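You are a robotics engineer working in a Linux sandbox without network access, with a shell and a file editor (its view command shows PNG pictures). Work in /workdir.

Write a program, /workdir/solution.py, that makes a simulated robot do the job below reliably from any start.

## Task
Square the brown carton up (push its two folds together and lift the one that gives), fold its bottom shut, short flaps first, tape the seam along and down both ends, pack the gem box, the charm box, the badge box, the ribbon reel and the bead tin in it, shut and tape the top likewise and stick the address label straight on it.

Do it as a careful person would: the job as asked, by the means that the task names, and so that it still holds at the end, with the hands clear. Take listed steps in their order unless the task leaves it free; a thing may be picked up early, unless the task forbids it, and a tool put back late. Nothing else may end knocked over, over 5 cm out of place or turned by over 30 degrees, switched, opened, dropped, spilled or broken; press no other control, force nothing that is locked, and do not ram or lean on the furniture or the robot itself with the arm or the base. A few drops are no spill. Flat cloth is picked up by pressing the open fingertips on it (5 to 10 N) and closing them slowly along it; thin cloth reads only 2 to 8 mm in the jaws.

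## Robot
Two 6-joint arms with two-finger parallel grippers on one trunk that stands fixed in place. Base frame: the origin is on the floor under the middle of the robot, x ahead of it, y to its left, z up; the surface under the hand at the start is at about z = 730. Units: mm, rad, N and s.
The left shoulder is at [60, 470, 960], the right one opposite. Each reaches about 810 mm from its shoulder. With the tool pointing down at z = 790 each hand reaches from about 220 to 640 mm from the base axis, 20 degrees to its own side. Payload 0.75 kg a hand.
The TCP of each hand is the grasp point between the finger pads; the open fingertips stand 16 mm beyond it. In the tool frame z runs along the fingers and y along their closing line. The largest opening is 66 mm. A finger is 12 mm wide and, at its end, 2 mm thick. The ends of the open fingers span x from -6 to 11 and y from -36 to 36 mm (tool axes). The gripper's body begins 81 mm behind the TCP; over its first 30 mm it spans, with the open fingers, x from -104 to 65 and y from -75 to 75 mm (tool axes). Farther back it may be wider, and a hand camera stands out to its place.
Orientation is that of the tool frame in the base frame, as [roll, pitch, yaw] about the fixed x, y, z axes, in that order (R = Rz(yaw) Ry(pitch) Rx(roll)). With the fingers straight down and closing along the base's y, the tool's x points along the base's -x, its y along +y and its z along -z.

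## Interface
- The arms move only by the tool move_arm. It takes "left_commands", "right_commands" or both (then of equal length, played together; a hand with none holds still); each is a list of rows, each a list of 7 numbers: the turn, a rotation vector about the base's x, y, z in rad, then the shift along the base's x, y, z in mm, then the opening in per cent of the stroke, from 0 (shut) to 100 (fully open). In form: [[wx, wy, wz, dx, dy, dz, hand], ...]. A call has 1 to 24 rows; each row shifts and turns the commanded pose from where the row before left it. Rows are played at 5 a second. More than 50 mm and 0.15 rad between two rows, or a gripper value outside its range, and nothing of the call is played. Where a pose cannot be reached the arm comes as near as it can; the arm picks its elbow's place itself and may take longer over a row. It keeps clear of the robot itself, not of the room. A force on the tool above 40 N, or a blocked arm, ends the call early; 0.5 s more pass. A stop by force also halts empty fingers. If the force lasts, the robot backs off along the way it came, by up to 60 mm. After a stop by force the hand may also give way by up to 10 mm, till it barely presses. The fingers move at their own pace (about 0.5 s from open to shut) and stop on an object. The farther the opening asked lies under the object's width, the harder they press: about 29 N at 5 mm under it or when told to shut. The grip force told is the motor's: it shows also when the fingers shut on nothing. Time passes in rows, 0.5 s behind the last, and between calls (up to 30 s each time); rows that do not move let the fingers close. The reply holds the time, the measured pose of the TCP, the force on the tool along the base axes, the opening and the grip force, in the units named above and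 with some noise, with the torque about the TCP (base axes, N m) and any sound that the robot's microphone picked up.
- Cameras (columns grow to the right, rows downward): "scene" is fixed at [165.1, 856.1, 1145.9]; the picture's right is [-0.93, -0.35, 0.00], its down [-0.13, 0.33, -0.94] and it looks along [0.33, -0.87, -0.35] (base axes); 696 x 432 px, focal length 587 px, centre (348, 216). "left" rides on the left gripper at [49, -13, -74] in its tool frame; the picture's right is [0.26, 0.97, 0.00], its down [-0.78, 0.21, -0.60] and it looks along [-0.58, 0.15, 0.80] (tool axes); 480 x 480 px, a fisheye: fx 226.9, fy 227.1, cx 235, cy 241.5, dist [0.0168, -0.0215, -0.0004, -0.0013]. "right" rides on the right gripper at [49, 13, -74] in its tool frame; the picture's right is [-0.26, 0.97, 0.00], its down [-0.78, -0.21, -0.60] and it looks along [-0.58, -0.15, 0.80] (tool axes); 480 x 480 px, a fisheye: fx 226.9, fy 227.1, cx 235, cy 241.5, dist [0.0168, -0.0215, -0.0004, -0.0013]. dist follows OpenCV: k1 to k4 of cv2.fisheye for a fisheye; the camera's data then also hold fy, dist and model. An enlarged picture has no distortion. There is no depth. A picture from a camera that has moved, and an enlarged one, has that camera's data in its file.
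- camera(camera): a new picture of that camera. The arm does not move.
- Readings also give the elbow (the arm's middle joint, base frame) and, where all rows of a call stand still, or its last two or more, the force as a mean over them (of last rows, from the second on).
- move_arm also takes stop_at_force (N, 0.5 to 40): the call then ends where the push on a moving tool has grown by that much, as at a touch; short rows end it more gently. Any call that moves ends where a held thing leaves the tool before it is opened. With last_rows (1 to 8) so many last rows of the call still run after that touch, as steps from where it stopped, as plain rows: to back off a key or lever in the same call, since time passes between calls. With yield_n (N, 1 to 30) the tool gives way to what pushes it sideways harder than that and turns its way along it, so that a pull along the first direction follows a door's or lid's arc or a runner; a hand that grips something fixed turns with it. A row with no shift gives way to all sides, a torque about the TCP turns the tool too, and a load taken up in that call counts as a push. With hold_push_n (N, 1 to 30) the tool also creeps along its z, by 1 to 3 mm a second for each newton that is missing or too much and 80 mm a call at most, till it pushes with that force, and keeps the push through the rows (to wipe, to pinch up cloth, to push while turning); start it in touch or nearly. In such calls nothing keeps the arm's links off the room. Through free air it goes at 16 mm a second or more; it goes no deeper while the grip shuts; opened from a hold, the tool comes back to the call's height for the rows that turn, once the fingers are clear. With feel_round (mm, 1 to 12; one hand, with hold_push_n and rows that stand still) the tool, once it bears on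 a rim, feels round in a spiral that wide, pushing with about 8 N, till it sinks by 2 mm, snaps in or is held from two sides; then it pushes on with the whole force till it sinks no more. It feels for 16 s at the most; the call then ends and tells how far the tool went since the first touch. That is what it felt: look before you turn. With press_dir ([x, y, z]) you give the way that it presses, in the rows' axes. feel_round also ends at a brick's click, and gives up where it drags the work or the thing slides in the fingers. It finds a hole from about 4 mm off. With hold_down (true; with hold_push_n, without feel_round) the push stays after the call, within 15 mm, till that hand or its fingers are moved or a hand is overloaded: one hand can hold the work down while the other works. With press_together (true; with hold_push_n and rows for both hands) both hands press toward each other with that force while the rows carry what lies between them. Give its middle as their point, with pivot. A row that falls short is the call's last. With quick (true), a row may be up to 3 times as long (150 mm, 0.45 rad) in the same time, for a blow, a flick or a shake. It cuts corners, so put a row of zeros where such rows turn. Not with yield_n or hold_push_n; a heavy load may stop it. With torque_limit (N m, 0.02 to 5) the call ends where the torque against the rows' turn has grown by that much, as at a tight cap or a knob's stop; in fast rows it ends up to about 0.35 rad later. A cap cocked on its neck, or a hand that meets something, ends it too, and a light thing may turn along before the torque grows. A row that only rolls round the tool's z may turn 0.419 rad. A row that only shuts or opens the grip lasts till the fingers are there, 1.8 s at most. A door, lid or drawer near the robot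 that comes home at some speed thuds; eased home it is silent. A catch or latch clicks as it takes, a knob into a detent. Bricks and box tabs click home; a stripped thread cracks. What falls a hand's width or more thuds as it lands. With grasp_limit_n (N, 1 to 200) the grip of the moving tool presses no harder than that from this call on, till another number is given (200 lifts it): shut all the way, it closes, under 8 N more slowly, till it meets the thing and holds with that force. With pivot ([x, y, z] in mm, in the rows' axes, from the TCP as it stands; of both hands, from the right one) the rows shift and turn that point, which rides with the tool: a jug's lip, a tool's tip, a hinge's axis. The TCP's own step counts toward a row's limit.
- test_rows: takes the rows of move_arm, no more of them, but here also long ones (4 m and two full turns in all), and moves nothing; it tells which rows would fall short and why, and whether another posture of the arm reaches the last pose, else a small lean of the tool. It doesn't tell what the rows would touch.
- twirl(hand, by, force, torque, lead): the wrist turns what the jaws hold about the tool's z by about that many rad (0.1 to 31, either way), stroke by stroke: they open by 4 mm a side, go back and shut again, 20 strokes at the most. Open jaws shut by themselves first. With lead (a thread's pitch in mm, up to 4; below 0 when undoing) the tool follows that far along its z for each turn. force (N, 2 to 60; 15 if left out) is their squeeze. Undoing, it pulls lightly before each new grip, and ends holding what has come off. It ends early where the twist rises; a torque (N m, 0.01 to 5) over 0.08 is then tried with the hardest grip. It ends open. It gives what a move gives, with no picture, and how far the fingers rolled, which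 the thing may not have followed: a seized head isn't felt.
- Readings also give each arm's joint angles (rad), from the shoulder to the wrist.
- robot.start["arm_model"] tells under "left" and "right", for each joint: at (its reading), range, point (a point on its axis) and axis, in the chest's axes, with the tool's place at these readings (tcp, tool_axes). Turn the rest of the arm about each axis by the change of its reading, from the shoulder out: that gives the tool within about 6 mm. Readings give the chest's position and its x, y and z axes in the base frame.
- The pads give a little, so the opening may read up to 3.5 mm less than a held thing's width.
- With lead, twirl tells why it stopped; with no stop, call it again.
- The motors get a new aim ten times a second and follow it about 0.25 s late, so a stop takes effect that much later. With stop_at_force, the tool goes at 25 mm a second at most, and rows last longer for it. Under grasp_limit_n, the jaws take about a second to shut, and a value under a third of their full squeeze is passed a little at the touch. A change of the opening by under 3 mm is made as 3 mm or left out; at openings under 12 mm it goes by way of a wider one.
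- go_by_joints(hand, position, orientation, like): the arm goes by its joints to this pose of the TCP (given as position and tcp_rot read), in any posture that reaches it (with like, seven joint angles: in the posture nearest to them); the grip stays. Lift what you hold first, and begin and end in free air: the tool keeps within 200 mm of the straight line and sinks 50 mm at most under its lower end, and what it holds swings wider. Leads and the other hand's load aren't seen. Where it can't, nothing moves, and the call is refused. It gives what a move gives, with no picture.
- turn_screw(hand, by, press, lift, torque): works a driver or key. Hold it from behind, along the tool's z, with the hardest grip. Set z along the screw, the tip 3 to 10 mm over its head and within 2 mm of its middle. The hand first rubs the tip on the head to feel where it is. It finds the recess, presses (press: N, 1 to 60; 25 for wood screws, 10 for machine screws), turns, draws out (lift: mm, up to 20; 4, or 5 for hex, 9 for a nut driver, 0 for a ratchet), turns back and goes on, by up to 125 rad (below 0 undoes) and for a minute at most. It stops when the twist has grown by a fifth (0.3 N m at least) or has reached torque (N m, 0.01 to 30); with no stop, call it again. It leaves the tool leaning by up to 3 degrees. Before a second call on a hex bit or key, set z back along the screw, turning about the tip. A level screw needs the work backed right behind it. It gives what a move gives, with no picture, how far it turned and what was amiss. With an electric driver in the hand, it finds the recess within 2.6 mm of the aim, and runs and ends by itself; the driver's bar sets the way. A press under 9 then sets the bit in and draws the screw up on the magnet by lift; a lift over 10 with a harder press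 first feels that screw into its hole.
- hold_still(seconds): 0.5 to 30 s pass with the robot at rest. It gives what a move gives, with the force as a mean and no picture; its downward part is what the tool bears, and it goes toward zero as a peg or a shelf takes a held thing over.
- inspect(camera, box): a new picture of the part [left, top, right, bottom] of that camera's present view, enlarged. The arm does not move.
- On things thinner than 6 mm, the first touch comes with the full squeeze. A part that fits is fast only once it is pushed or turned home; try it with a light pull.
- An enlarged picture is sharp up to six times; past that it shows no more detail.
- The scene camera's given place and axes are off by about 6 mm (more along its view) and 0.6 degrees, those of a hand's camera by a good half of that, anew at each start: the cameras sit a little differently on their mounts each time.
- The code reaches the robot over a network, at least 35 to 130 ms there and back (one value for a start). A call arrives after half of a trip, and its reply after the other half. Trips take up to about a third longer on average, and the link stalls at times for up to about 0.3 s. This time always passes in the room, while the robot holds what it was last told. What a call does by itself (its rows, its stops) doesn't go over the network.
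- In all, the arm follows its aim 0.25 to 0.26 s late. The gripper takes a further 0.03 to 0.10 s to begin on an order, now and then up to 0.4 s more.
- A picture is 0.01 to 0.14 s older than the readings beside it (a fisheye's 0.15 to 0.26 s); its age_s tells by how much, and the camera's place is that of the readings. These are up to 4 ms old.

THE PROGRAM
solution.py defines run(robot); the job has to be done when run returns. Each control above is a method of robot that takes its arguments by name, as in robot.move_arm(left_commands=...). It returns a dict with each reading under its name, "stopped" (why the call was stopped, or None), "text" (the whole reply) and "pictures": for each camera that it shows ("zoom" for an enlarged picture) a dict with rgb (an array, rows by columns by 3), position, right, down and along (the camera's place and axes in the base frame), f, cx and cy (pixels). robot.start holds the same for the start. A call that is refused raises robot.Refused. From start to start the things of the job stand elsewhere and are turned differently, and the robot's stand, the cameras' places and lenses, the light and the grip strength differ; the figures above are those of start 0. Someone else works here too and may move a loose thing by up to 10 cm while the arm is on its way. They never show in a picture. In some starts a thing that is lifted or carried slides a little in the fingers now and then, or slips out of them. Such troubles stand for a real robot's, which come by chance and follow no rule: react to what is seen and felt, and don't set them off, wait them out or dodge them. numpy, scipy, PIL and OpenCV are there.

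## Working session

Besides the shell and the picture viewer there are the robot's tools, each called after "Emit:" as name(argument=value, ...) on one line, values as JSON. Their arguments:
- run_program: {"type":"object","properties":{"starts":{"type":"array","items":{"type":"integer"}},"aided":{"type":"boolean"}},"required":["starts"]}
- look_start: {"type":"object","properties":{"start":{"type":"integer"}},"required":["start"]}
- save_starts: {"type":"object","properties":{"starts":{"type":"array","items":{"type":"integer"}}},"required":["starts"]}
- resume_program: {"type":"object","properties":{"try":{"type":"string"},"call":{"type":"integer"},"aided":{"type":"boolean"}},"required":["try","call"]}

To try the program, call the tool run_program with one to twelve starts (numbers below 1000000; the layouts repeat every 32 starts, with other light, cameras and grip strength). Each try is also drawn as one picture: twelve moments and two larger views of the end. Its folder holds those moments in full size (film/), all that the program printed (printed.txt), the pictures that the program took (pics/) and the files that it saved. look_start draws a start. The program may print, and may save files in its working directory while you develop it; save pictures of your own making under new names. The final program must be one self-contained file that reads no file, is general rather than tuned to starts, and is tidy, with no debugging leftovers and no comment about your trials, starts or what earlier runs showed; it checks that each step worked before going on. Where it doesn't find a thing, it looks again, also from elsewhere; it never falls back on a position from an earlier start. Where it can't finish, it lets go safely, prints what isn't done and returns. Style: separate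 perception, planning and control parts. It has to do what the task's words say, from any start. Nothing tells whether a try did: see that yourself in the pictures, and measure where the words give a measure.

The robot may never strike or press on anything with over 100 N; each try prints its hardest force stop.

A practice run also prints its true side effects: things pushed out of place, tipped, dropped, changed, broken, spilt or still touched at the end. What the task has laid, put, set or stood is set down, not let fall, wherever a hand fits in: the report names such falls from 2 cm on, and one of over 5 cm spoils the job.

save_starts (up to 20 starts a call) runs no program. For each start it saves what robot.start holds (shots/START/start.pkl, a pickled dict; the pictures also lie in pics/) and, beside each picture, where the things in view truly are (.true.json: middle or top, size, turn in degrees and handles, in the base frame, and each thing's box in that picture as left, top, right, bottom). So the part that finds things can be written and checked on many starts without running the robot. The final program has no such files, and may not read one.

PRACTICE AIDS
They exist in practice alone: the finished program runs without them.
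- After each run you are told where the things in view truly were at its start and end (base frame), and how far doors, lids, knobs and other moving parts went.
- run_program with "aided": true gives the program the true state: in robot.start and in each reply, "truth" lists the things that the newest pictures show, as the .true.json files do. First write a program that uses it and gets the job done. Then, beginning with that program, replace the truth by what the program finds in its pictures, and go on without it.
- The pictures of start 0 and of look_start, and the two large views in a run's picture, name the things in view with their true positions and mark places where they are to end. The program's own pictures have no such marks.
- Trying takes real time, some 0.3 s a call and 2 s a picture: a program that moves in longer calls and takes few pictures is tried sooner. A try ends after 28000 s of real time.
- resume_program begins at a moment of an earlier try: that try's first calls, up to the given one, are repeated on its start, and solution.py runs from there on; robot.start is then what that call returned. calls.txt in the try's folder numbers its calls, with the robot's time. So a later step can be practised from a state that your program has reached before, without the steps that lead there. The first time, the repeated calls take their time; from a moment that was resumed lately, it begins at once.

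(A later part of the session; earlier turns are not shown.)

```bash
cd /workdir; cat src/n_job.py
```

```text
# ---------------------------------------------------------------- the job
def both(make):
    return {side: make(side) for side in SIDE}


def along(K, *force):
    return K[:3, :3] @ force


def persist(crew, step, *args, sides=tuple(SIDE)):
    """Do a step; where it goes wrong, back off and begin it anew."""
    for tries_left in range(3, -1, -1):
        try:
            return step(crew, *args)
        except (Stuck, crew.robot.Refused) as trouble:
            print('%s; backing off' % trouble)
            note('     at', _trace(trouble))
            crew.back_off(sides)
            if not tries_left:
                raise


def drag_flat(crew, spot):
    """Slide the flat carton under the fingertips of both hands."""
    carton = crew.world.carton
    C = carton.T
    for side in SIDE:
        crew.fly(side, drag_pose(C, side, 60), drag_pose(C, side, 0), drag_pose(spot, side, 0))
    carton.expect(np.r_[spot[:2, 3], yaw_of(spot), carton.x[3:]])
    crew.move(**both(lambda s: drag_pose(C, s, 15)), grip=both(lambda s: 0))
    crew.move(**both(lambda s: drag_pose(C, s, -4)), step=6)
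    crew.move(**both(lambda s: drag_pose(spot, s, -4)), step=12, turn=0.05)
    crew.move(**both(lambda s: drag_pose(spot, s, 60)))


def pin_ledge(crew, C):
    """Nudge the end of the upper layer with the left fingertips, and press them on the lower one; tells their pose."""
    level, up = crew.touch('left', ledge_pose(C @ shift(8, 0, 0), 4)) + 4 - 2 * BOARD, 3
    place = lambda inward, height: ledge_pose(C @ shift(inward, 0, 0), level + height)
    for inward in (5, 10, 15):
        crew.move([place(inward, 14), place(inward - 16, 14), place(inward - 16, up), place(inward - 12, up)], step=8)
        crew.settle('left')
        crew.move([place(inward - 1, up), place(inward, -1)], step=3)
        crew.move([place(inward, -1)] * 3, push={'left': along(C, 1, 0, -19)})
        height = crew.height('left', place(inward, 0))
        log('   ledge', level, inward, height, apply(inv(C) @ crew.arm['left'].at, TIP))
        if -1.8 < height < 2:
            return place(inward, 0)
        up -= 2 * np.sign(height)
    raise Stuck('the lower layer was not felt')


def open_folds(crew):
    """Pin the lower layer, push the far fold toward the near one and lead it up and over till the creases give."""
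    carton = crew.world.carton
    C, wall = carton.T, min(carton.wall, 58)
    crew.fly('right', above(fold_pose(C, wall, 32), 70), *(fold_pose(C, a) for a in (wall, 90, 132)))
    crew.fly('left', *ledge_way_out(C)[::-1], ledge_pose(C, 0))
    crew.move(ledge_way_out(C)[0], above(fold_pose(C, wall, 32), 20), grip={'left': 0, 'right': 40})
    crew.move(right=fold_pose(C, wall, 32), step=8)
    crew.settle('right')
    pin = pin_ledge(crew, C)
    carton.expect(*(np.r_[carton.x[:4], a, OPEN, 0] for a in (87, 70, 50, 25)))
    arc = lambda a, b, step: [fold_pose(C, w) for w in np.linspace(a, b, 2 + int(abs(b - a) / step))]
    crew.move(right=fold_pose(C, wall), step=4)
    crew.move(right=arc(wall, 134, 4))
    for _ in range(2):
        crew.move(right=arc(134, 58, 7) + arc(58, 134, 7), step=15)
        crew.wait(5)
    crew.move(right=arc(134, 58, 7), step=15)
    crew.move(above(pin, 8), fold_pose(C, 58, 10))
    crew.move(ledge_way_out(C), [above(fold_pose(C, 58, 60), height) for height in (20, 60)])


def square_carton(crew):
    for attempt in range(6):
        carton = crew.find_carton()
        if carton.wall > 82 - 2 * attempt:
            return
        spot = squaring_spot(crew.world) if carton.wall < 10 and attempt != 3 else None
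        if spot is None:
            open_folds(crew)
        else:
            drag_flat(crew, spot)
    raise Stuck('the carton does not stay square')


def carry_carton(crew, K, rise):
    """Take the carton by a flap and stand it with its middle at K; with things in it, it is only slid."""
    carton = crew.world.carton
    (side, path), least = carrying(crew.world, K, 2 if crew.world.packed else 15, [s for s in SIDE if not crew.arm[s].holds])
    log('carry', side, least)
    crew.rest(other(side))
    crew.fly(side, *path)
    crew.move(**{side: path[0]}, grip={side: 40})
    crew.move(**{side: path[1]}, step=15)
    crew.settle(side, within=2)
    crew.fingers(**{side: 0})
    if not 1 < crew.arm[side].width < 8:
        raise Stuck('the flap was missed')
    carton.expect(carton.standing(K, rise, carton.bends if carton.rise else OPEN))
    crew.move(**{side: path[2:-2]}, step=15, turn=0.08)
    crew.move(**{side: above(path[-2], -2)}, step=6)
    crew.fingers(**{side: 40})
    crew.move(**{side: path[-1]}, step=15)


def lead_carton(crew, way, end, rise):
    """Take the carton between both hands and lead it along a way, after which its middle is at `end`."""
    carton, hands, middles = crew.world.carton, way.hands, way.middles
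    squeeze = lambda K: both(lambda s: along(K @ CLAMP, -8 * SIDE[s], 0, 0))
    for side in SIDE:
        crew.fly(side, drawn_back(hands[side][0], 55), *hands[side])
    carton.expect(carton.standing(end, rise, carton.bends if rise == carton.rise else OPEN))
    crew.fingers(left=STROKE, right=STROKE)
    crew.move(**both(lambda s: drawn_back(hands[s][0], 15)), step=15)
    crew.settle(*SIDE, within=2)
    crew.move(**both(lambda s: hands[s][0]), step=5)
    crew.move(**both(lambda s: [hands[s][0]] * 3), push=squeeze(middles[0]))
    crew.move(**both(lambda s: above(hands[s][0], way.lift)), push=squeeze(middles[0]), step=5)
    for k in range(1, len(middles), 3):
        crew.move(**both(lambda s: [above(T, way.lift) for T in hands[s][k:k + 3]]), push=squeeze(middles[k + 2]), step=15, turn=0.08)
    crew.move(**both(lambda s: above(hands[s][-1], -2)), push=squeeze(middles[-1]), step=5)
    crew.move(**both(lambda s: [above(hands[s][-1], -2)] * 3))
    crew.move(**both(lambda s: above(drawn_back(hands[s][-1], 20), -10)), step=5)
    crew.move(**both(lambda s: drawn_back(hands[s][-1], 55)), step=15)


def stand_at_best(crew, spots, margins, rise, enough=8, or_else=None):
    """Bring the carton to a spot that suits the next step, unless it stands at one. `or_else` asks for less."""
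    carton = crew.find_carton()
    if carton.rise and min(margins(carton.K)) >= enough:
        return
    best, wanted = choose(spots, margins, 20)
    if wanted < enough and or_else:
        return stand_at_best(crew, spots, or_else, rise)
    note('spot', np.round([*best[:2, 3], yaw_of(best), *margins(best)]).astype(int))
    for _ in range(3):
        if carton.rise and min(margins(carton.K)) >= min(wanted - 8, enough):
            return
        if carton.bends[2:].max() < 25:
            carry_carton(crew, best, rise)
        else:
            way, least = sliding(crew.world, best)
            note('slide', least)
            lead_carton(crew, way, best, rise)
        crew.find_carton()
    if not carton.rise:
        raise Stuck('the carton does not stay up')


def stand_for_shutting(crew, rise, enough=8):
    world = crew.world
    stand_at_best(crew, shutting_spots(world, rise), lambda K: shutting_margins(world, K, rise), rise, enough)


def fold_short_flaps(crew):
    """Lay both short flaps over and pinch them far in, so that they spring back no further than level."""
    carton = crew.world.carton
    K, again = carton.K, carton.bends[:2].min() > 45
    paths = both(lambda s: short_flap_path(K, s))
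    for side in SIDE:
        crew.fly(side, *paths[side], end_pose(K, side, 15, -30), *short_flap_exit(K, side))
    carton.expect(carton.bent(85, 0, 0))
    crew.move(**both(lambda s: paths[s][:2]), grip=both(lambda s: STROKE))
    crew.move(**both(lambda s: paths[s][2:7]), step=8, push=both(lambda s: along(K, -3.5 * SIDE[s], 0, -2.5)))
    crew.move(**both(lambda s: paths[s][7:]), step=8, push=both(lambda s: along(K, -SIDE[s], 0, -4)))
    for across in (16, 6, -3):
        crew.move(**both(lambda s: end_pose(K, s, 14, -4, across)), step=5, push=both(lambda s: (0, 0, -4)))
        note('   short', *(crew.arm[s].lag @ K[:3, :3] for s in SIDE))
        if max(arm.lag[2] for arm in crew.arm.values()) < 7:
            break
        crew.move(**both(lambda s: end_pose(K, s, 14, 18, across - 9)), step=5)
    else:
        raise Stuck('a short flap catches on the walls')
    crew.move(**both(lambda s: end_pose(K, s, 12, -30)), step=8, push=both(lambda s: (0, 0, -2)))
    for _ in range(3):
        with contextlib.suppress(Slipped):
            crew.fingers(**both(lambda s: carton.pinch))
            break
    crew.wait(0.5)
    widths = [crew.arm[s].width for s in SIDE]
    log('   pinch', widths)
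    crew.fingers(left=STROKE, right=STROKE)
    crew.move(**both(lambda s: short_flap_exit(K, s)), step=20)
    carton.doubts = ()
    if max(widths) > 40 and not again:
        raise Stuck('a short flap does not go in')


def hold_down(crew, K):
    """Set the left hand's two fingertips on the two long flaps."""
    crew.move(hold_pose(K, 10), grip={'left': 50}, push={'left': (0, 0, -3)}, step=5)
    crew.move(hold_pose(K, -1), push={'left': (0, 0, -12)}, step=5)
    log('hold', crew.arm['left'].lag)
    if abs(crew.arm['left'].lag[2]) > 8:
        raise Stuck('the long flaps do not lie level')


def fold_long_flaps(crew):
    """Fold the long flaps one after the other; the left hand is left holding both down."""
    carton = crew.find_carton()
    K = carton.K
    if carton.bends[2:].min() > 75:
        crew.fly('left', hold_pose(K, 50), hold_pose(K, 0))
        return hold_down(crew, K)
    anvil = anvil_path(K) if carton.bends[3] < 25 else anvil_path(K)[:1] * 3
    crew.fly('left', *anvil, far_flap_pose(K, 0, 25), hold_pose(K, 0))
    crew.fly('right', near_flap_pose(K, 0, 25, 60), near_flap_pose(K, 0, 15), near_flap_pose(K, 90, x=-25))
    carton.expect(carton.bent(90, 90, 90), carton.bent(85, 0, 50), carton.bent(85, 50, 50))
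    crew.move(anvil[0], near_flap_pose(K, 0, 25, 60), grip={'left': 45, 'right': STROKE})
    crew.move(anvil[1:], [near_flap_pose(K, 0, 15), near_flap_pose(K, 0)])
    stages = [np.linspace(a, b, 5)[1:] for a, b in ((0, 20), (20, 45), (45, 70), (70, 90))]
    for bends in stages:
        b = bends[-1]
        crew.move([anvil[-1]] * 4, [near_flap_pose(K, bend) for bend in bends], step=8,
                  push={'left': along(K, 0, 6 * cs(b), 0), 'right': along(K, 0, -6 * cs(b), -6 * sn(b))})
        log('   near', crew.arm['right'].lag @ K[:3, :3])
        if crew.arm['right'].lag @ K[:3, 1] > 8:
            carton.pinch -= 4
            raise Stuck('a long flap catches on the short ones')
    pin = near_flap_pose(K, 90, up=-1)
    crew.move(right=pin, push={'right': (0, 0, -14)})
    log('   near', crew.arm['right'].lag @ K[:3, :3])
    crew.move([left_on_top(K, 150, -65, 50), left_on_top(K, 150, -110, 55)])
    crew.move(far_flap_pose(K, 0, 25), grip={'left': 0})
    for bends in stages:
        b = bends[-1]
        crew.move([far_flap_pose(K, bend) for bend in bends], [pin] * 4, step=8,
                  push={'left': along(K, 0, 5 * cs(b), -5 * sn(b)), 'right': along(K, 0, -3 * cs(b), -14)})
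    crew.move(far_flap_pose(K, 90, up=-1), push={'left': (0, 0, -16)})
    crew.move(right=near_flap_pose(K, 90, up=3), push={'right': (0, 0, -4)})
    crew.move(right=near_flap_pose(K, 90, up=3, x=-25), push={'right': (0, 0, -4)}, step=10)
    crew.move(right=near_flap_pose(K, 90, up=-1, x=-25), push={'right': (0, 0, -14)})
    crew.move(far_flap_pose(K, 90, up=10), push={'left': (0, 0, -3)})
    hold_down(crew, K)
    crew.move(right=near_flap_pose(K, 90, up=12, x=-25), step=5)
    crew.move(right=near_flap_pose(K, 90, 40, 100, x=-25))


def take_gun(crew):
    world, arm = crew.world, crew.arm['right']
    gun = world.gun
    crew.find(gun, ('right', 260, 65))
    G = gun.T @ Gun.MIDDLE
    path = gun_path(G, world.solids(gun))[0]
    crew.fly('right', *path)
    crew.move(right=path[1:3], grip={'right': STROKE}, step=15)
    if crew.update(gun, crew.look('right')) > 8:
        raise Stuck('the tape gun was moved')
    crew.move(right=path[3], step=15)
    crew.settle('right')
    crew.fingers(right=0)
    log('gun width', arm.width)
    gun.home = path[-1] if gun.home is None else gun.home
    if not 12 < arm.width < 26:
        raise Stuck('the handle was missed')
    crew.hold('right', gun, GUN_HELD, gun.home, 5.0)
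    crew.move(right=above(path[-1], 200), step=15)


def tape_seam(crew):
    """Run the gun up the far end, along the seam and down the near end, while the left hand holds the carton."""
    world, carton = crew.world, crew.world.carton
    crew.update(carton, *(crew.look_at('right', carton.centre, 300, 45, turn) for turn in (-30, 30)))
    if carton.bends[2:].min() < 75:
        raise Stuck('a long flap has come up')
    persist(crew, take_gun, sides=('right',))
    K, arm = carton.K, crew.arm['right']
    crew.fly('right', *(roller_pose(K, GUN_HELD, *p, 12) for p in UP_FAR_END + ONTO_TOP + OFF_TOP + DOWN_NEAR_END + OFF_NEAR_END))
    held = crew.in_hand('right', world.gun, GUN_HELD)
    note('   gun', world.gun.match.share, apply(held, Gun.ROLLER) - apply(GUN_HELD, Gun.ROLLER))

    def roll(path, force=(0, 0, 0), step=5):
        """Tells whether tape was heard to come off the roll."""
        crew.move(right=[roller_pose(K, held, *p, 12) for p in path], push={'right': along(K, *force)}, step=step)
        lag = apply(inv(K) @ arm.at @ held, Gun.ROLLER) - apply(inv(K) @ arm.goal @ held, Gun.ROLLER)
        log('   roll', path[-1], lag)
        if arm.width < 10 or np.linalg.norm(lag) > 35:
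            raise Stuck('the tape gun has caught')
        _tg(K, held, path)
        return 'rip' in crew.reply['text']

    hold = crew.arm['left'].goal
    crew.move(hold, push={'left': (0, 0, -17)})
    roll(UP_FAR_END[:3], step=15)
    crew.settle('right')
    roll(UP_FAR_END[3:4], (7.5, 0, 0))
    roll(UP_FAR_END[4:], (7.5, 0, 0))
    roll(ONTO_TOP[:3], step=6)
    roll(ONTO_TOP[3:], (0, 0, -9), step=3)
    roll([(-45, 12, 22)], (0, 0, -9))
    crew.move(hold)
    crew.move([above(hold, 30), left_on_top(K, 150, -110, 65)], step=15, grip={'left': 0})
    for s in (0, 50, 100):
        roll([(s, 12, 26 + s / 10)], (0, 0, -9))
    crew.fly('left', side_hold_pose(K @ shift(0, -20, 0), 50), side_hold_pose(K, 0))
    crew.move(side_hold_pose(K, 15), step=15)
    crew.move(side_hold_pose(K, -1), push={'left': (0, 0, -15)}, step=5)
    roll(OFF_TOP[:1], (0, 0, -9), step=3)
    roll(OFF_TOP[1:], step=4)
    s, z, lean = DOWN_NEAR_END[0]
    for higher in (0, 7, 14):
        if roll([(s, z + higher, lean)], (-8, 0, 0), step=2):
            break
    for stroke in (DOWN_NEAR_END[1:], DOWN_NEAR_END[1::-1]):
        roll(stroke, (-8, 0, 0))
    roll(OFF_TOP[-1:], step=8)
    roll(OFF_NEAR_END, step=10)
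    crew.move(side_hold_pose(K, -1))
    crew.move([side_hold_pose(K, 30), drawn_back(side_hold_pose(K, 50), 60)], step=15)
    crew.rest('left')
    crew.put_back('right')
    world.gun.home, carton.sure = None, False


def taped(crew):
    """Look whether tape lies all along the seam and down both ends."""
    carton, views = crew.find_carton(), []
    K = carton.K
    for rise, more in ((40, 0), (55, 25)):
        for side in SIDE:
            end = apply(K, (SIDE[side] * LONG, 0, 20))
            turn = wrap(heading(SIDE[side] * K[:3, 0]) - heading(shoulder(side) - end))
            views.append(crew.look_at(side, end, 230, rise, np.clip(turn, -70 - more, 70 + more)))
        shown = tape_shown(views, K, 30 if carton.rise == ON_BOTTOM else 50)
        note('   tape', ' '.join('%.0f' % (100 * s) if s < 1.5 else '?' if s > 90 else '+' for s in shown))
        if np.isfinite(shown).all() and shown.min() > 1.25:
            break
    return shown.min() > 1.12


def shut_carton(crew, rise):
    """Fold the upper flaps, short ones first, and tape them."""
    if crew.find_carton().bends[2:].max() < 25:
        stand_for_shutting(crew, rise)
        fold_short_flaps(crew)
    for _ in range(3):
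        stand_for_shutting(crew, rise, 0)
        fold_long_flaps(crew)
        tape_seam(crew)
        if taped(crew):
            return
    print('Not done well: the tape does not show all along the seam and down both ends')


def turn_over(crew):
    world, carton = crew.world, crew.find_carton()
    if carton.rise == ON_BOTTOM:
        return
    way, least = turning_over(world)
    note('turn', way.middles[-1][:2, 3], least)
    lead_carton(crew, way, way.middles[-1] @ pose(rx(180)), ON_BOTTOM)
    if crew.find_carton().rise != ON_BOTTOM:
        raise Stuck('the carton has not turned over')


def take_item(crew, item):
    """Pick an item up with the left hand; tells how it sits there."""
    world, arm = crew.world, crew.arm['left']
    way = picking(item, world.solids(item))[0]
    crew.fly('left', *way)
    crew.move(way[:2], grip={'left': STROKE}, step=15)
    if crew.update(item, crew.look('left')) > 12:
        raise Stuck('the %s was moved' % item.name)
    way, held, least = picking(item, world.solids(item))
    if gap(way[1], arm.goal)[1] > 0.5:
        raise Stuck('the %s was turned' % item.name)
    crew.move(way[1], step=15)
    crew.settle('left')
    crew.move(way[2], step=8)
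    crew.fingers(left=0)
    log('pick', item.name, least, arm.width, arm.lag)
    if not -5 < arm.width - item.width < 3.5:
        raise Stuck('the %s was missed' % item.name)
    crew.hold('left', item, held, way[2])
    item.taken = True
    crew.move(above(way[2], 50), step=12)
    return held


def put_in(crew, item, held):
    """Lower the held item to its berth, or onto what is in its way, and let go; tells whether it is seen in the carton."""
    world, carton, arm = crew.world, crew.world.carton, crew.arm['left']
    packed = [s for earlier in world.packed for s in earlier.solids()]
    crew.fly('left', *lowering(carton, item, held, packed))
    held = crew.in_hand('left', item, held)
    log('   held', item.match.x, item.match.share)
    if item.match.share < 0.5:
        raise Stuck('the %s sits askew in the fingers' % item.name)
    if crew.update(carton, crew.look_at('right', carton.centre, 380, 45, -10)) > 25:
        raise Stuck('the carton was moved')
    way = lowering(carton, item, held, packed)
    crew.move(way[0], step=15)
    way_out = arm.way_out = way[2::-1]
    crew.move(way[1:4], step=15)
    crew.settle('left')
    for stage in (way[4:5], way[5:]):
        crew.move(stage, step=8)
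        log('   down', arm.lag)
        if arm.lag[2] > 10:
            crew.move(above(arm.goal, arm.lag[2] - 3), step=8)
            break
    crew.fingers(left=item.width + 8)
    crew.let_go('left', berth(carton.K, item))
    crew.move([above(arm.goal, way[2][2, 3] - arm.goal[2, 3]), *way_out[1:]], step=15)
    arm.way_out, view = None, crew.look('left')
    _in(item, view)
    return sighted(item, [view], world, False) or seen_inside(item, view, carton.K)


def pack_item(crew, item):
    world, carton = crew.world, crew.find_carton()
    if not (item.taken and seen_inside(item, crew.look_at('left', carton.centre, 320, 85), carton.K)):
        crew.find(item, ('left', 200, 70))
        spots = packing_spots(world)
        stand_at_best(crew, spots, lambda K: packing_margins(world, K, item), ON_BOTTOM, or_else=lambda K: packing_margins(world, K, item, False))
        crew.look_at('right', carton.centre, 380, 45, -10)
        held = take_item(crew, item)
        stand_at_best(crew, spots, lambda K: packing_margins(world, K), ON_BOTTOM, 2)
        if not put_in(crew, item, held):
            raise Stuck('the %s is not seen in the carton' % item.name)
    world.loose.remove(item)
    world.packed.append(item)


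def pack(crew):
    for item in crew.world.items:
        if item not in crew.world.packed:
            persist(crew, pack_item, item)
    crew.world.carton.sure = False


def take_label(crew):
    """Pinch the end of the label that stands out from the feeder, and peel it off."""
    world, label = crew.world, crew.world.label
    crew.find(label, ('right', 220, 65, -30), ('right', 220, 50, 40))
    (yaw, tilt, label.half), least = labelling(world)
    note('label', yaw, tilt, label.half, least)
    L = label.T @ shift(label.hub)
    away = lambda x, z=0: dipped(L @ shift(-x, 0, z), tilt) @ label_grip(yaw)
    crew.fly('right', away(60, 60), away(35), away(0))
    crew.move(right=away(35), grip={'right': 30})
    crew.settle('right')
    crew.move(right=away(0), step=8)
    crew.settle('right')
    crew.fingers(right=0)
    crew.hold('right', label, inv(label_grip(yaw)), away(0))
    crew.move(right=away(5, 30), step=5)
    crew.move(right=away(5, 120), step=15)


def lay_label(crew):
    """Lay the label on the top, pin its free end and draw the fingers off the other; then press it down all along."""
    world, arm = crew.world, crew.arm['right']
    carton, label = world.carton, world.label
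    lay = lambda back, up: dipped(label_place(carton.K, label.half) @ shift(-back, 0, up), 30) @ inv(arm.held)
    crew.fly('right', lay(0, 110), lay(0, 8), lay(60, 80))
    crew.move(right=lay(0, 75), step=10)
    views = [crew.look_at('left', apply(label_place(carton.K, label.half), (20, 0, 30)), 260, 50, turn) for turn in (-20, 20)]
    held = label_in_hand(label, views, arm.at, arm.held)
    note('   label', label.match.x, label.match.share)
    if held is None:
        crew.let_go('right')
        raise Stuck('the label is not in the fingers')
    arm.held = held
    with contextlib.suppress(Stuck):
        crew.update(carton, *views)
    dab = dabbing(world, label_place(carton.K, label.half), lay(0, 8))
    crew.move(right=lay(0, 70), step=10)
    crew.fly('left', dab(42, 90), dab(42, 0), dab(-48, 0))
    crew.settle('right', within=0.7)
    crew.move(right=lay(0, 8), step=5)
    log('laid', arm.lag)
    crew.move(dab(42, 15), grip={'left': 0})
    crew.settle('left', within=3)
    crew.move(dab(42, -1), push={'left': (0, 0, -12)}, step=5)
    crew.fingers(right=26)
    crew.let_go('right')
    label.laid = True
    crew.move(right=lay(30, 20), step=4)
    crew.move(right=lay(60, 80))
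    crew.rest('right')
    crew.move(dab(42, 0))
    crew.move([dab(x, up) for x in np.linspace(50, -50, 7) for up in (8, -5, -5, 8)], step=8)
    crew.move(dab(-50, 60))


def stick_label(crew):
    label, carton = crew.world.label, crew.find_carton()
    if not label.laid:
        if not crew.arm['right'].holds:
            take_label(crew)
        lay_label(crew)
    carton.sure = False
    views = crew.find(carton, *CARTON_OUTLOOKS)
    seen = label_on_top(label, views, carton.K)
    note('   label on top', np.round(seen or 0, 1))
    if seen is None or abs(seen[2]) > 8:
        print('Not done well: the label does not lie straight on the top')


STEPS = (('looking the table over', Crew.survey), ('squaring the carton', square_carton),
         ('standing it bottom up', stand_for_shutting, ON_FLAPS), ('shutting and taping its bottom', shut_carton, ON_FLAPS),
         ('turning it over', turn_over), ('packing it', pack), ('shutting and taping its top', shut_carton, ON_BOTTOM),
         ('sticking the label on', stick_label))


def run(robot):
    crew = Crew(robot)
    for done, (_, *step) in enumerate(STEPS):
        try:
            persist(crew, *step)
        except Exception as trouble:
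            print('Giving up (%s). Not done: %s' % (trouble, ', '.join(what for what, *_ in STEPS[done:])))
            break
    crew.clear_away()
```

```bash
cd /workdir; cat src/m_crew.py src/k_ctl.py
```

```text
# ---------------------------------------------------------------- control: getting about and looking
# where the camera stands, what it looks at, and its roll: for the left hand, and mirrored for the right
SURVEY = (((380, 370, 1080), (470, 360), 0), ((400, 530, 1060), (470, 540), 0), ((500, 330, 1060), (590, 330), 0), ((440, 120, 1010), (400, 0), -45),
          ((380, 90, 1080), (450, 30), 0), ((540, 70, 950), (650, -50), 75), ((220, 0, 1090), (600, 150), 45),
          ((270, 100, 1070), (750, 200), 105), ((240, 180, 1030), (600, -100), 15), ((230, 470, 1120), (450, 100), -45),
          ((530, 460, 950), (500, -50), 45), ((270, 490, 990), (550, 150), 30), ((230, 450, 1050), (550, 150), 90))
CARTON_OUTLOOKS = (('left', 340, 50, 20), ('right', 340, 50, -20))


class Crew(Rig):
    """The two arms among the things on the table."""

    def __init__(self, robot):
        super().__init__(robot)
        self.world = World()

    def obstacles(self, side, *without):
        mate = self.arm[other(side)]
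        carried = [s.moved(mate.at @ mate.held) for s in mate.holds.own_solids()] if mate.holds else []
        return self.world.solids(*without) + [self.world.top, forearm(mate.side, mate.q + mate.offsets), *hand_solids(mate.at), *carried]

    def go(self, side, q, *without):
        arm = self.arm[side]
        self.swing(side, route(side, arm.aim + arm.offsets, q, self.obstacles(side, *without), arm.points))

    def fly(self, side, *path):
        """Bring a hand to the beginning of a path, in a posture from which it can follow the rest."""
        arm = self.arm[side]
        q, least = best_posture(side, path, arm.aim + arm.offsets)
        if q is None:
            raise Stuck('the %s hand cannot reach its place' % side)
        mate = self.arm[other(side)]
        if mate.idle and clearance(swept(path, arm.points), hand_solids(mate.at)) < 30:
            self.rest(mate.side)
        self.go(side, q)
        arm.idle, arm.way_out = False, None

    def rest(self, side):
        arm = self.arm[side]
        if np.abs(arm.aim + arm.offsets - REST)[:3].max() > 0.05:
            self.go(side, np.r_[REST[:3], arm.aim[3], 0.5 * np.sign(arm.aim[4]), arm.aim[5]])
        arm.idle = True

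    def look(self, side):
        view = super().look(side)
        if self.arm[side].camera is not None:
            view.screens = [self.world.aisle] + hand_solids(self.arm[other(side)].at)
        return view

    def look_at(self, side, target, distance, rise, turn=0.0):
        arm = self.arm[side]
        arm.grip = arm.grip if arm.holds else 100.0
        self.fly(side, outlook(side, target, distance, rise, turn, self.obstacles(side), arm.points))
        arm.idle = True
        return self.look(side)

    def survey(self):
        """Look the table over, learn from that how the arms and cameras truly stand, and find everything."""
        self.wait(1.0)
        self.go('left', REST)
        views = []
        for side in ('right', 'left'):
            mirror = vec(1, SIDE[side], 1)
            for eye, target, roll in SURVEY:
                self.go(side, joints_for(side, aimed(side, eye * mirror, (*target, 750) * mirror, roll * SIDE[side]), REST))
                views.append(self.look(side))
            self.go(side, REST)
        found, marks, rays = calibrate(views)
        if rays < 500:
            raise Stuck('the cameras see too little to be calibrated')
        for side, arm in self.arm.items():
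            arm.offsets, arm.camera = found[side]
            arm.white = table_white([v for v in views if v.side == side])
        for v in views:
            self.arm[v.side].place(v)
        world = self.world
        world.table, world.edge, world.board = TABLE, table_edge(views), board_solid(marks)
        missing = [thing for thing in world.loose if not sighted(thing, views, world)]
        for thing in missing:
            self.seek(thing)
        world.table = np.median([thing.x[3] for thing in world.loose])
        for thing in world.loose:
            thing.x[3] = (thing.x[3] + world.table) / 2

    def seek(self, thing):
        """Look for a thing all over the table, with the hands that are free."""
        views = []
        places = [(self.world.edge + x, y) for y in range(-540, 541, 180) for x in (110, 290)]
        for place in sorted([*places, thing.hint], key=lambda p: np.linalg.norm(np.subtract(p, thing.hint))):
            side = 'left' if place[1] >= 0 else 'right'
            if not self.arm[side].busy:
                views.append(self.look_at(side, vec(*place, TABLE), 330, 65))
                if sighted(thing, views[-4:], self.world):
                    return
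        raise Stuck('the %s is nowhere to be seen' % thing.name)

    def find(self, thing, *outlooks):
        """Look at a thing from some outlooks (hand, distance, rise, turn) till it is seen where it was expected."""
        for _ in range(4):
            thing.x[3], expected = self.world.table, thing.centre
            views = [self.look_at(side, expected, *outlook_) for side, *outlook_ in outlooks]
            if not sighted(thing, views, self.world):
                self.seek(thing)
            elif np.linalg.norm(thing.centre - expected) < 0.25 * thing.size:
                thing.doubts, thing.sure = (), True
                return views
        raise Stuck('the %s cannot be made out' % thing.name)

    def find_carton(self):
        """The carton, looked at anew unless nothing has happened to it since the last time."""
        carton = self.world.carton
        if not carton.sure:
            self.find(carton, *((other(s) if self.arm[s].holds else s, *rest) for s, *rest in CARTON_OUTLOOKS))
        return carton

    def update(self, thing, *views):
        """Make sure that a thing is still about where it was; tells how far it has moved."""
        expected = thing.centre
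        if not sighted(thing, views, self.world, False):
            raise Stuck('the %s is not where it was' % thing.name)
        return np.linalg.norm(thing.centre - expected)

    def hold(self, side, thing, held, taken_at, weight=0.0):
        """Take note that a hand holds a thing, and of the pose in which it can put it back."""
        arm = self.arm[side]
        arm.holds, arm.held, arm.taken_at, arm.weight = thing, held, taken_at, weight
        arm.load, thing.in_hand = apply(held, points_of(thing.own_solids())), True

    def let_go(self, side, T=None):
        arm = self.arm[side]
        if T is not None:
            arm.holds.put(T)
        arm.holds.in_hand = False
        arm.holds, arm.load, arm.weight = None, np.zeros((0, 3)), 0.0

    def in_hand(self, side, thing, held):
        """See how a thing sits in a hand."""
        if self.arm[side].width < 10:
            raise Stuck('the %s has slipped out' % thing.name)
        return seen_in_hand(thing, super().look(side), held)

    def put_back(self, side):
        arm = self.arm[side]
        place = arm.taken_at
        self.fly(side, above(place, 120), place)
        self.move(**{side: above(place, 2)}, step=15)
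        self.fingers(**{side: STROKE})
        self.let_go(side)
        self.move(**{side: [drawn_back(above(place, 2), 20), above(drawn_back(place, 20), 80)]}, step=15)

    def back_off(self, sides):
        """Take some hands off the work, with what they hold put back."""
        self.world.carton.sure = False
        for side in sides:
            arm = self.arm[side]
            if arm.holds is self.world.label:
                return
            if arm.holds and arm.width < 10:
                self.let_go(side)
            if not arm.holds:
                with contextlib.suppress(Stuck):
                    self.fingers(**{side: min(arm.width + 15, STROKE)})
        for side in sides:
            arm = self.arm[side]
            if not arm.idle:
                ways = arm.way_out, above(drawn_back(arm.goal, 40), 70), above(arm.goal, 40), drawn_back(arm.goal, 60)
                for way_out in (way for way in ways if way is not None):
                    with contextlib.suppress(Stuck):
                        self.move(**{side: way_out}, step=15)
                        break
        for side in sorted(sides, key=lambda s: self.arm[s].busy):
            with contextlib.suppress(Stuck, self.robot.Refused):
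                if self.arm[side].holds:
                    self.put_back(side)
                self.rest(side)

    def clear_away(self):
        """Leave both hands empty and away from the work."""
        for side, arm in self.arm.items():
            with contextlib.suppress(Stuck, self.robot.Refused):
                if arm.holds:
                    self.put_back(side)
                self.rest(side)

    def height(self, side, T):
        """How much higher the fingertips are than in the pose T."""
        tips = np.vstack(finger_points(self.arm[side].width))
        return apply(self.arm[side].at, tips)[:, 2].min() - apply(T, tips)[:, 2].min()

    def touch(self, side, T):
        """Set the fingertips down on what lies under the pose T; tells how much higher than there it is."""
        self.move(**{side: above(T, 12)})
        self.move(**{side: above(T, 9)})
        self.settle(side)
        self.move(**{side: above(T, -3)}, step=3)
        return self.height(side, T)


# ---------------------------------------------------------------- control
STIFFNESS = vec(60, 300, 250, 40, 50, 10)
FRICTION_PLAY = vec(4, 12, 6, 2.5, 2.5, 4.5) * 1e-3


def floats(*parts):
    return [float(x) for part in parts for x in np.ravel(part)]


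class Arm:
    """One arm: how its readings err, where it is to be, and what it was last told (exactly so if `in_step`)."""
    idle, holds, in_step, way_out = True, None, False, None

    def __init__(self, side, rig):
        self.side, self.rig = side, rig
        self.offsets, self.camera, self.white = np.zeros(6), None, None
        self.grip = 100.0
        self.load, self.weight = np.zeros((0, 3)), 0.0
        self.bias = np.zeros(6)
        self.assume(self.read)

    @property
    def read(self):
        r = self.rig.reply
        return pose(Rotation.from_euler('xyz', r[self.side + '_tcp_rot']).as_matrix(), r[self.side + '_position'])

    @property
    def q(self):
        told = np.delete(self.rig.reply[self.side + '_joint angles'], 2)
        q = joints_for(self.side, self.read, told)
        return told if q is None or np.abs(q - told).max() > 0.03 else q

    @property
    def at(self):
        """Where the tool truly is."""
        return chain(self.side, self.q + self.offsets)[0]

    @property
    def goal(self):
        return chain(self.side, self.aim + self.offsets)[0]

    @property
    def lag(self):
        return self.at[:3, 3] - self.goal[:3, 3]

    @property
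    def width(self):
        return self.rig.reply[self.side + '_width']

    @property
    def busy(self):
        return self.holds is not None or self.push.any()

    @property
    def points(self):
        """Points on the hand and on what it holds, in the tool's axes."""
        return np.vstack([hand_points(self.width), self.load])

    def place(self, view):
        """Put a view of this arm's camera where that camera truly was."""
        view.tool, view.on_tool, view.white = chain(self.side, view.q + self.offsets)[0], self.camera, self.white
        view.T = view.tool @ self.camera

    def assume(self, commanded):
        """Start anew from the measured posture, with this as the pose last commanded."""
        self.aim = self.q
        self.commanded = commanded
        sent = joints_for(self.side, commanded, self.aim)
        self.sent = self.aim if sent is None else sent
        self.way, self.push = np.zeros(6), np.zeros(3)

    def give(self, q, force):
        """How far the soft joints must be told ahead to bear the arm's weight and to push with a force."""
        T, pts, axes = chain(self.side, q)
        torque = np.einsum('ij,ij->i', axes, np.cross((T[:3, 3] - pts) / 1000, force + self.weight * UP))
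        out = np.cross(axes[1], UP) / 1000
        hand = pts[3] + 0.3 * (T[:3, 3] - pts[3])
        return torque / STIFFNESS - vec(0, 0.04 * (hand - pts[1]) @ out, 0.03 * (hand - pts[2]) @ out, 0, 0, 0)

    def order(self, q, force):
        """The joint angles to command so that the readings come to q."""
        self.way = np.clip(self.way + (q - self.aim) / 0.002, -1, 1)
        self.aim, self.push = q, force
        return q + self.bias + self.way * FRICTION_PLAY + self.give(q, force)


class Rig:
    """Moves the arms in true poses and takes pictures."""

    def __init__(self, robot):
        self.robot, self.reply = robot, robot.start
        self.arm = {s: Arm(s, self) for s in SIDE}

    def _play(self, orders):
        """Command lists of joint angles."""
        poses = {s: [self.arm[s].commanded] for s in orders}
        for row in zip(*orders.values()):
            ends = {s: chain(s, q)[0] for s, q in zip(orders, row)}
            n = max(1, *(math.ceil(max(d / 49, a / 0.145)) for d, a in (gap(poses[s][-1], ends[s]) for s in orders)))
            for s in orders:
                poses[s] += [blend(poses[s][-1], ends[s], (i + 1) / n) for i in range(n)]
        for first in range(0, len(next(iter(poses.values()))) - 1, 24):
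            part = {s: p[first:first + 25] for s, p in poses.items()}
            rows = {s + '_commands': [floats(rotvec(B[:3, :3] @ A[:3, :3].T), B[:3, 3] - A[:3, 3], self.arm[s].grip)
                                      for A, B in zip(p, p[1:])] for s, p in part.items()}
            self.reply = self.robot.move_arm(**rows)
            text = self.reply['text']
            short = [max(float(d), 50 * float(a)) for d, a in re.findall(r'short by ([\d.]+) mm and ([\d.]+) rad', text)]
            if self.reply['stopped'] or ('out of reach' in text and max(short, default=99) > 7):
                self._broke_off(part)
                raise Slipped('the grip was lost') if 'left the tool' in text else Stuck('a move ended early')
            for s in orders:
                self.arm[s].commanded = part[s][-1]
                self.arm[s].in_step &= not short
        for s in orders:
            self.arm[s].sent = orders[s][-1]

    def _broke_off(self, part):
        for s, arm in self.arm.items():
            arm.in_step = False
            if 'measured one' in self.reply['text']:
                arm.assume(arm.read)
            elif s in part:
                passed = between(part[s][:1] + part[s], 2.0, 0.01)
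                arm.assume(min(passed, key=lambda T: np.dot(gap(T, arm.read), (1, 30))))

    def move(self, left=None, right=None, grip=None, push=None, step=35.0, turn=0.11):
        """Lead the tools along straight lines through poses; at the end they push with the forces given."""
        paths = {s: p if isinstance(p, list) else [p] for s, p in zip(SIDE, (left, right)) if p is not None}
        dense = {s: [self.arm[s].goal] for s in paths}
        for ends in zip(*paths.values()):
            starts = [p[-1] for p in dense.values()]
            n = max(1, *(math.ceil(max(d / step, a / turn)) for d, a in map(gap, starts, ends)))
            for s, A, B in zip(paths, starts, ends):
                dense[s] += [blend(A, B, (i + 1) / n) for i in range(n)]
        postures_ = {}
        for s in paths:
            arm = self.arm[s]
            postures_[s], least = follow(s, dense[s][1:], arm.aim + arm.offsets)
            if least < -0.15:
                raise Stuck('the %s hand cannot reach its place' % s)
        orders = {}
        for s, qs in postures_.items():
            arm = self.arm[s]
            forces = np.linspace(arm.push, np.array((push or {}).get(s, (0, 0, 0)), float), len(qs) + 1)[1:]
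            orders[s] = [arm.order(q - arm.offsets, f) for q, f in zip(qs, forces)]
        for s, opening in (grip or {}).items():
            self.arm[s].grip = 100 * min(opening / STROKE, 1.0)
        self._play(orders)

    def settle(self, *sides, within=1.0):
        """Make up for what the tools still lack of their goals, in free air."""
        for _ in range(3):
            orders = {}
            for s in sides:
                arm = self.arm[s]
                d, a = gap(arm.at, arm.goal)
                if d > within or a > 0.012 * within:
                    lack = arm.aim - arm.q
                    arm.bias = arm.sent - arm.q - arm.way * FRICTION_PLAY - arm.give(arm.aim, arm.push)
                    arm.way = np.where(np.abs(lack) > 0.001, np.sign(lack), arm.way)
                    orders[s] = [arm.order(arm.aim, arm.push)] * 2
            if not orders:
                return
            self._play(orders)
        for s in sides:
            log('      unsettled', s, self.arm[s].lag, self.arm[s].bias * 1000)
            if np.linalg.norm(self.arm[s].lag) > 8:
                self.arm[s].bias = np.zeros(6)
                raise Stuck('the %s hand meets something' % s)

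    def fingers(self, **openings):
        for s, opening in openings.items():
            self.arm[s].grip = 100 * min(opening / STROKE, 1.0)
        self._play({s: [self.arm[s].sent] * 3 for s in openings})

    def wait(self, seconds):
        self.reply = self.robot.hold_still(seconds=seconds)

    def jump(self, side, q):
        """Go to a posture close by with the robot's own joint move, which can pass a straight wrist."""
        arm = self.arm[side]
        sent = q + arm.give(q, np.zeros(3))
        T = chain(side, sent)[0]
        self.reply = self.robot.go_by_joints(
            hand=side, position=floats(T[:3, 3]), like=floats(np.insert(sent, 2, 0)),
            orientation=floats(Rotation.from_matrix(T[:3, :3]).as_euler('xyz')))
        arm.assume(T)
        arm.aim, arm.sent, arm.in_step = q, sent, True

    def swing(self, side, stops, pace=1.0):
        """Turn the joints evenly from one true posture to the next."""
        arm, orders = self.arm[side], []
        arm.bias = np.zeros(6)
        if not arm.in_step:
            with contextlib.suppress(self.robot.Refused):
                self.jump(side, arm.aim)

        def leg(b):
            a = arm.aim
            fine = [chain(side, q)[0] for q in np.linspace(a, b, 11)]
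            n = max(np.abs(b - a).max() / 0.2, *(10 * max(d / 44, w / 0.135) for d, w in map(gap, fine, fine[1:])))
            return [arm.order(q, np.zeros(3)) for q in np.linspace(a, b, math.ceil(n / pace + 1e-6) + 1)[1:]]

        for q in stops:
            q = q - arm.offsets
            if q[4] * arm.aim[4] < 0:
                before, after = (arm.aim + q) / 2, (arm.aim + q) / 2
                before[4], after[4] = 0.3 * np.sign(arm.aim[4]), 0.3 * np.sign(q[4])
                self._play({side: orders + leg(before)})
                self.jump(side, after)
                orders = []
            orders += leg(q)
        self._play({side: orders})
        if np.abs(arm.q - arm.aim).max() > 0.8:
            arm.assume(arm.commanded)
            raise Stuck('the %s arm took another posture' % side)

    def look(self, side):
        arm = self.arm[side]
        self.wait(0.5)
        view = View(self.robot.camera(camera=side)['pictures'][side])
        view.side, view.q, view.opening, view.on_tool = side, arm.q, arm.width, inv(arm.read) @ view.T
        if arm.camera is not None:
            arm.place(view)
        return view
```

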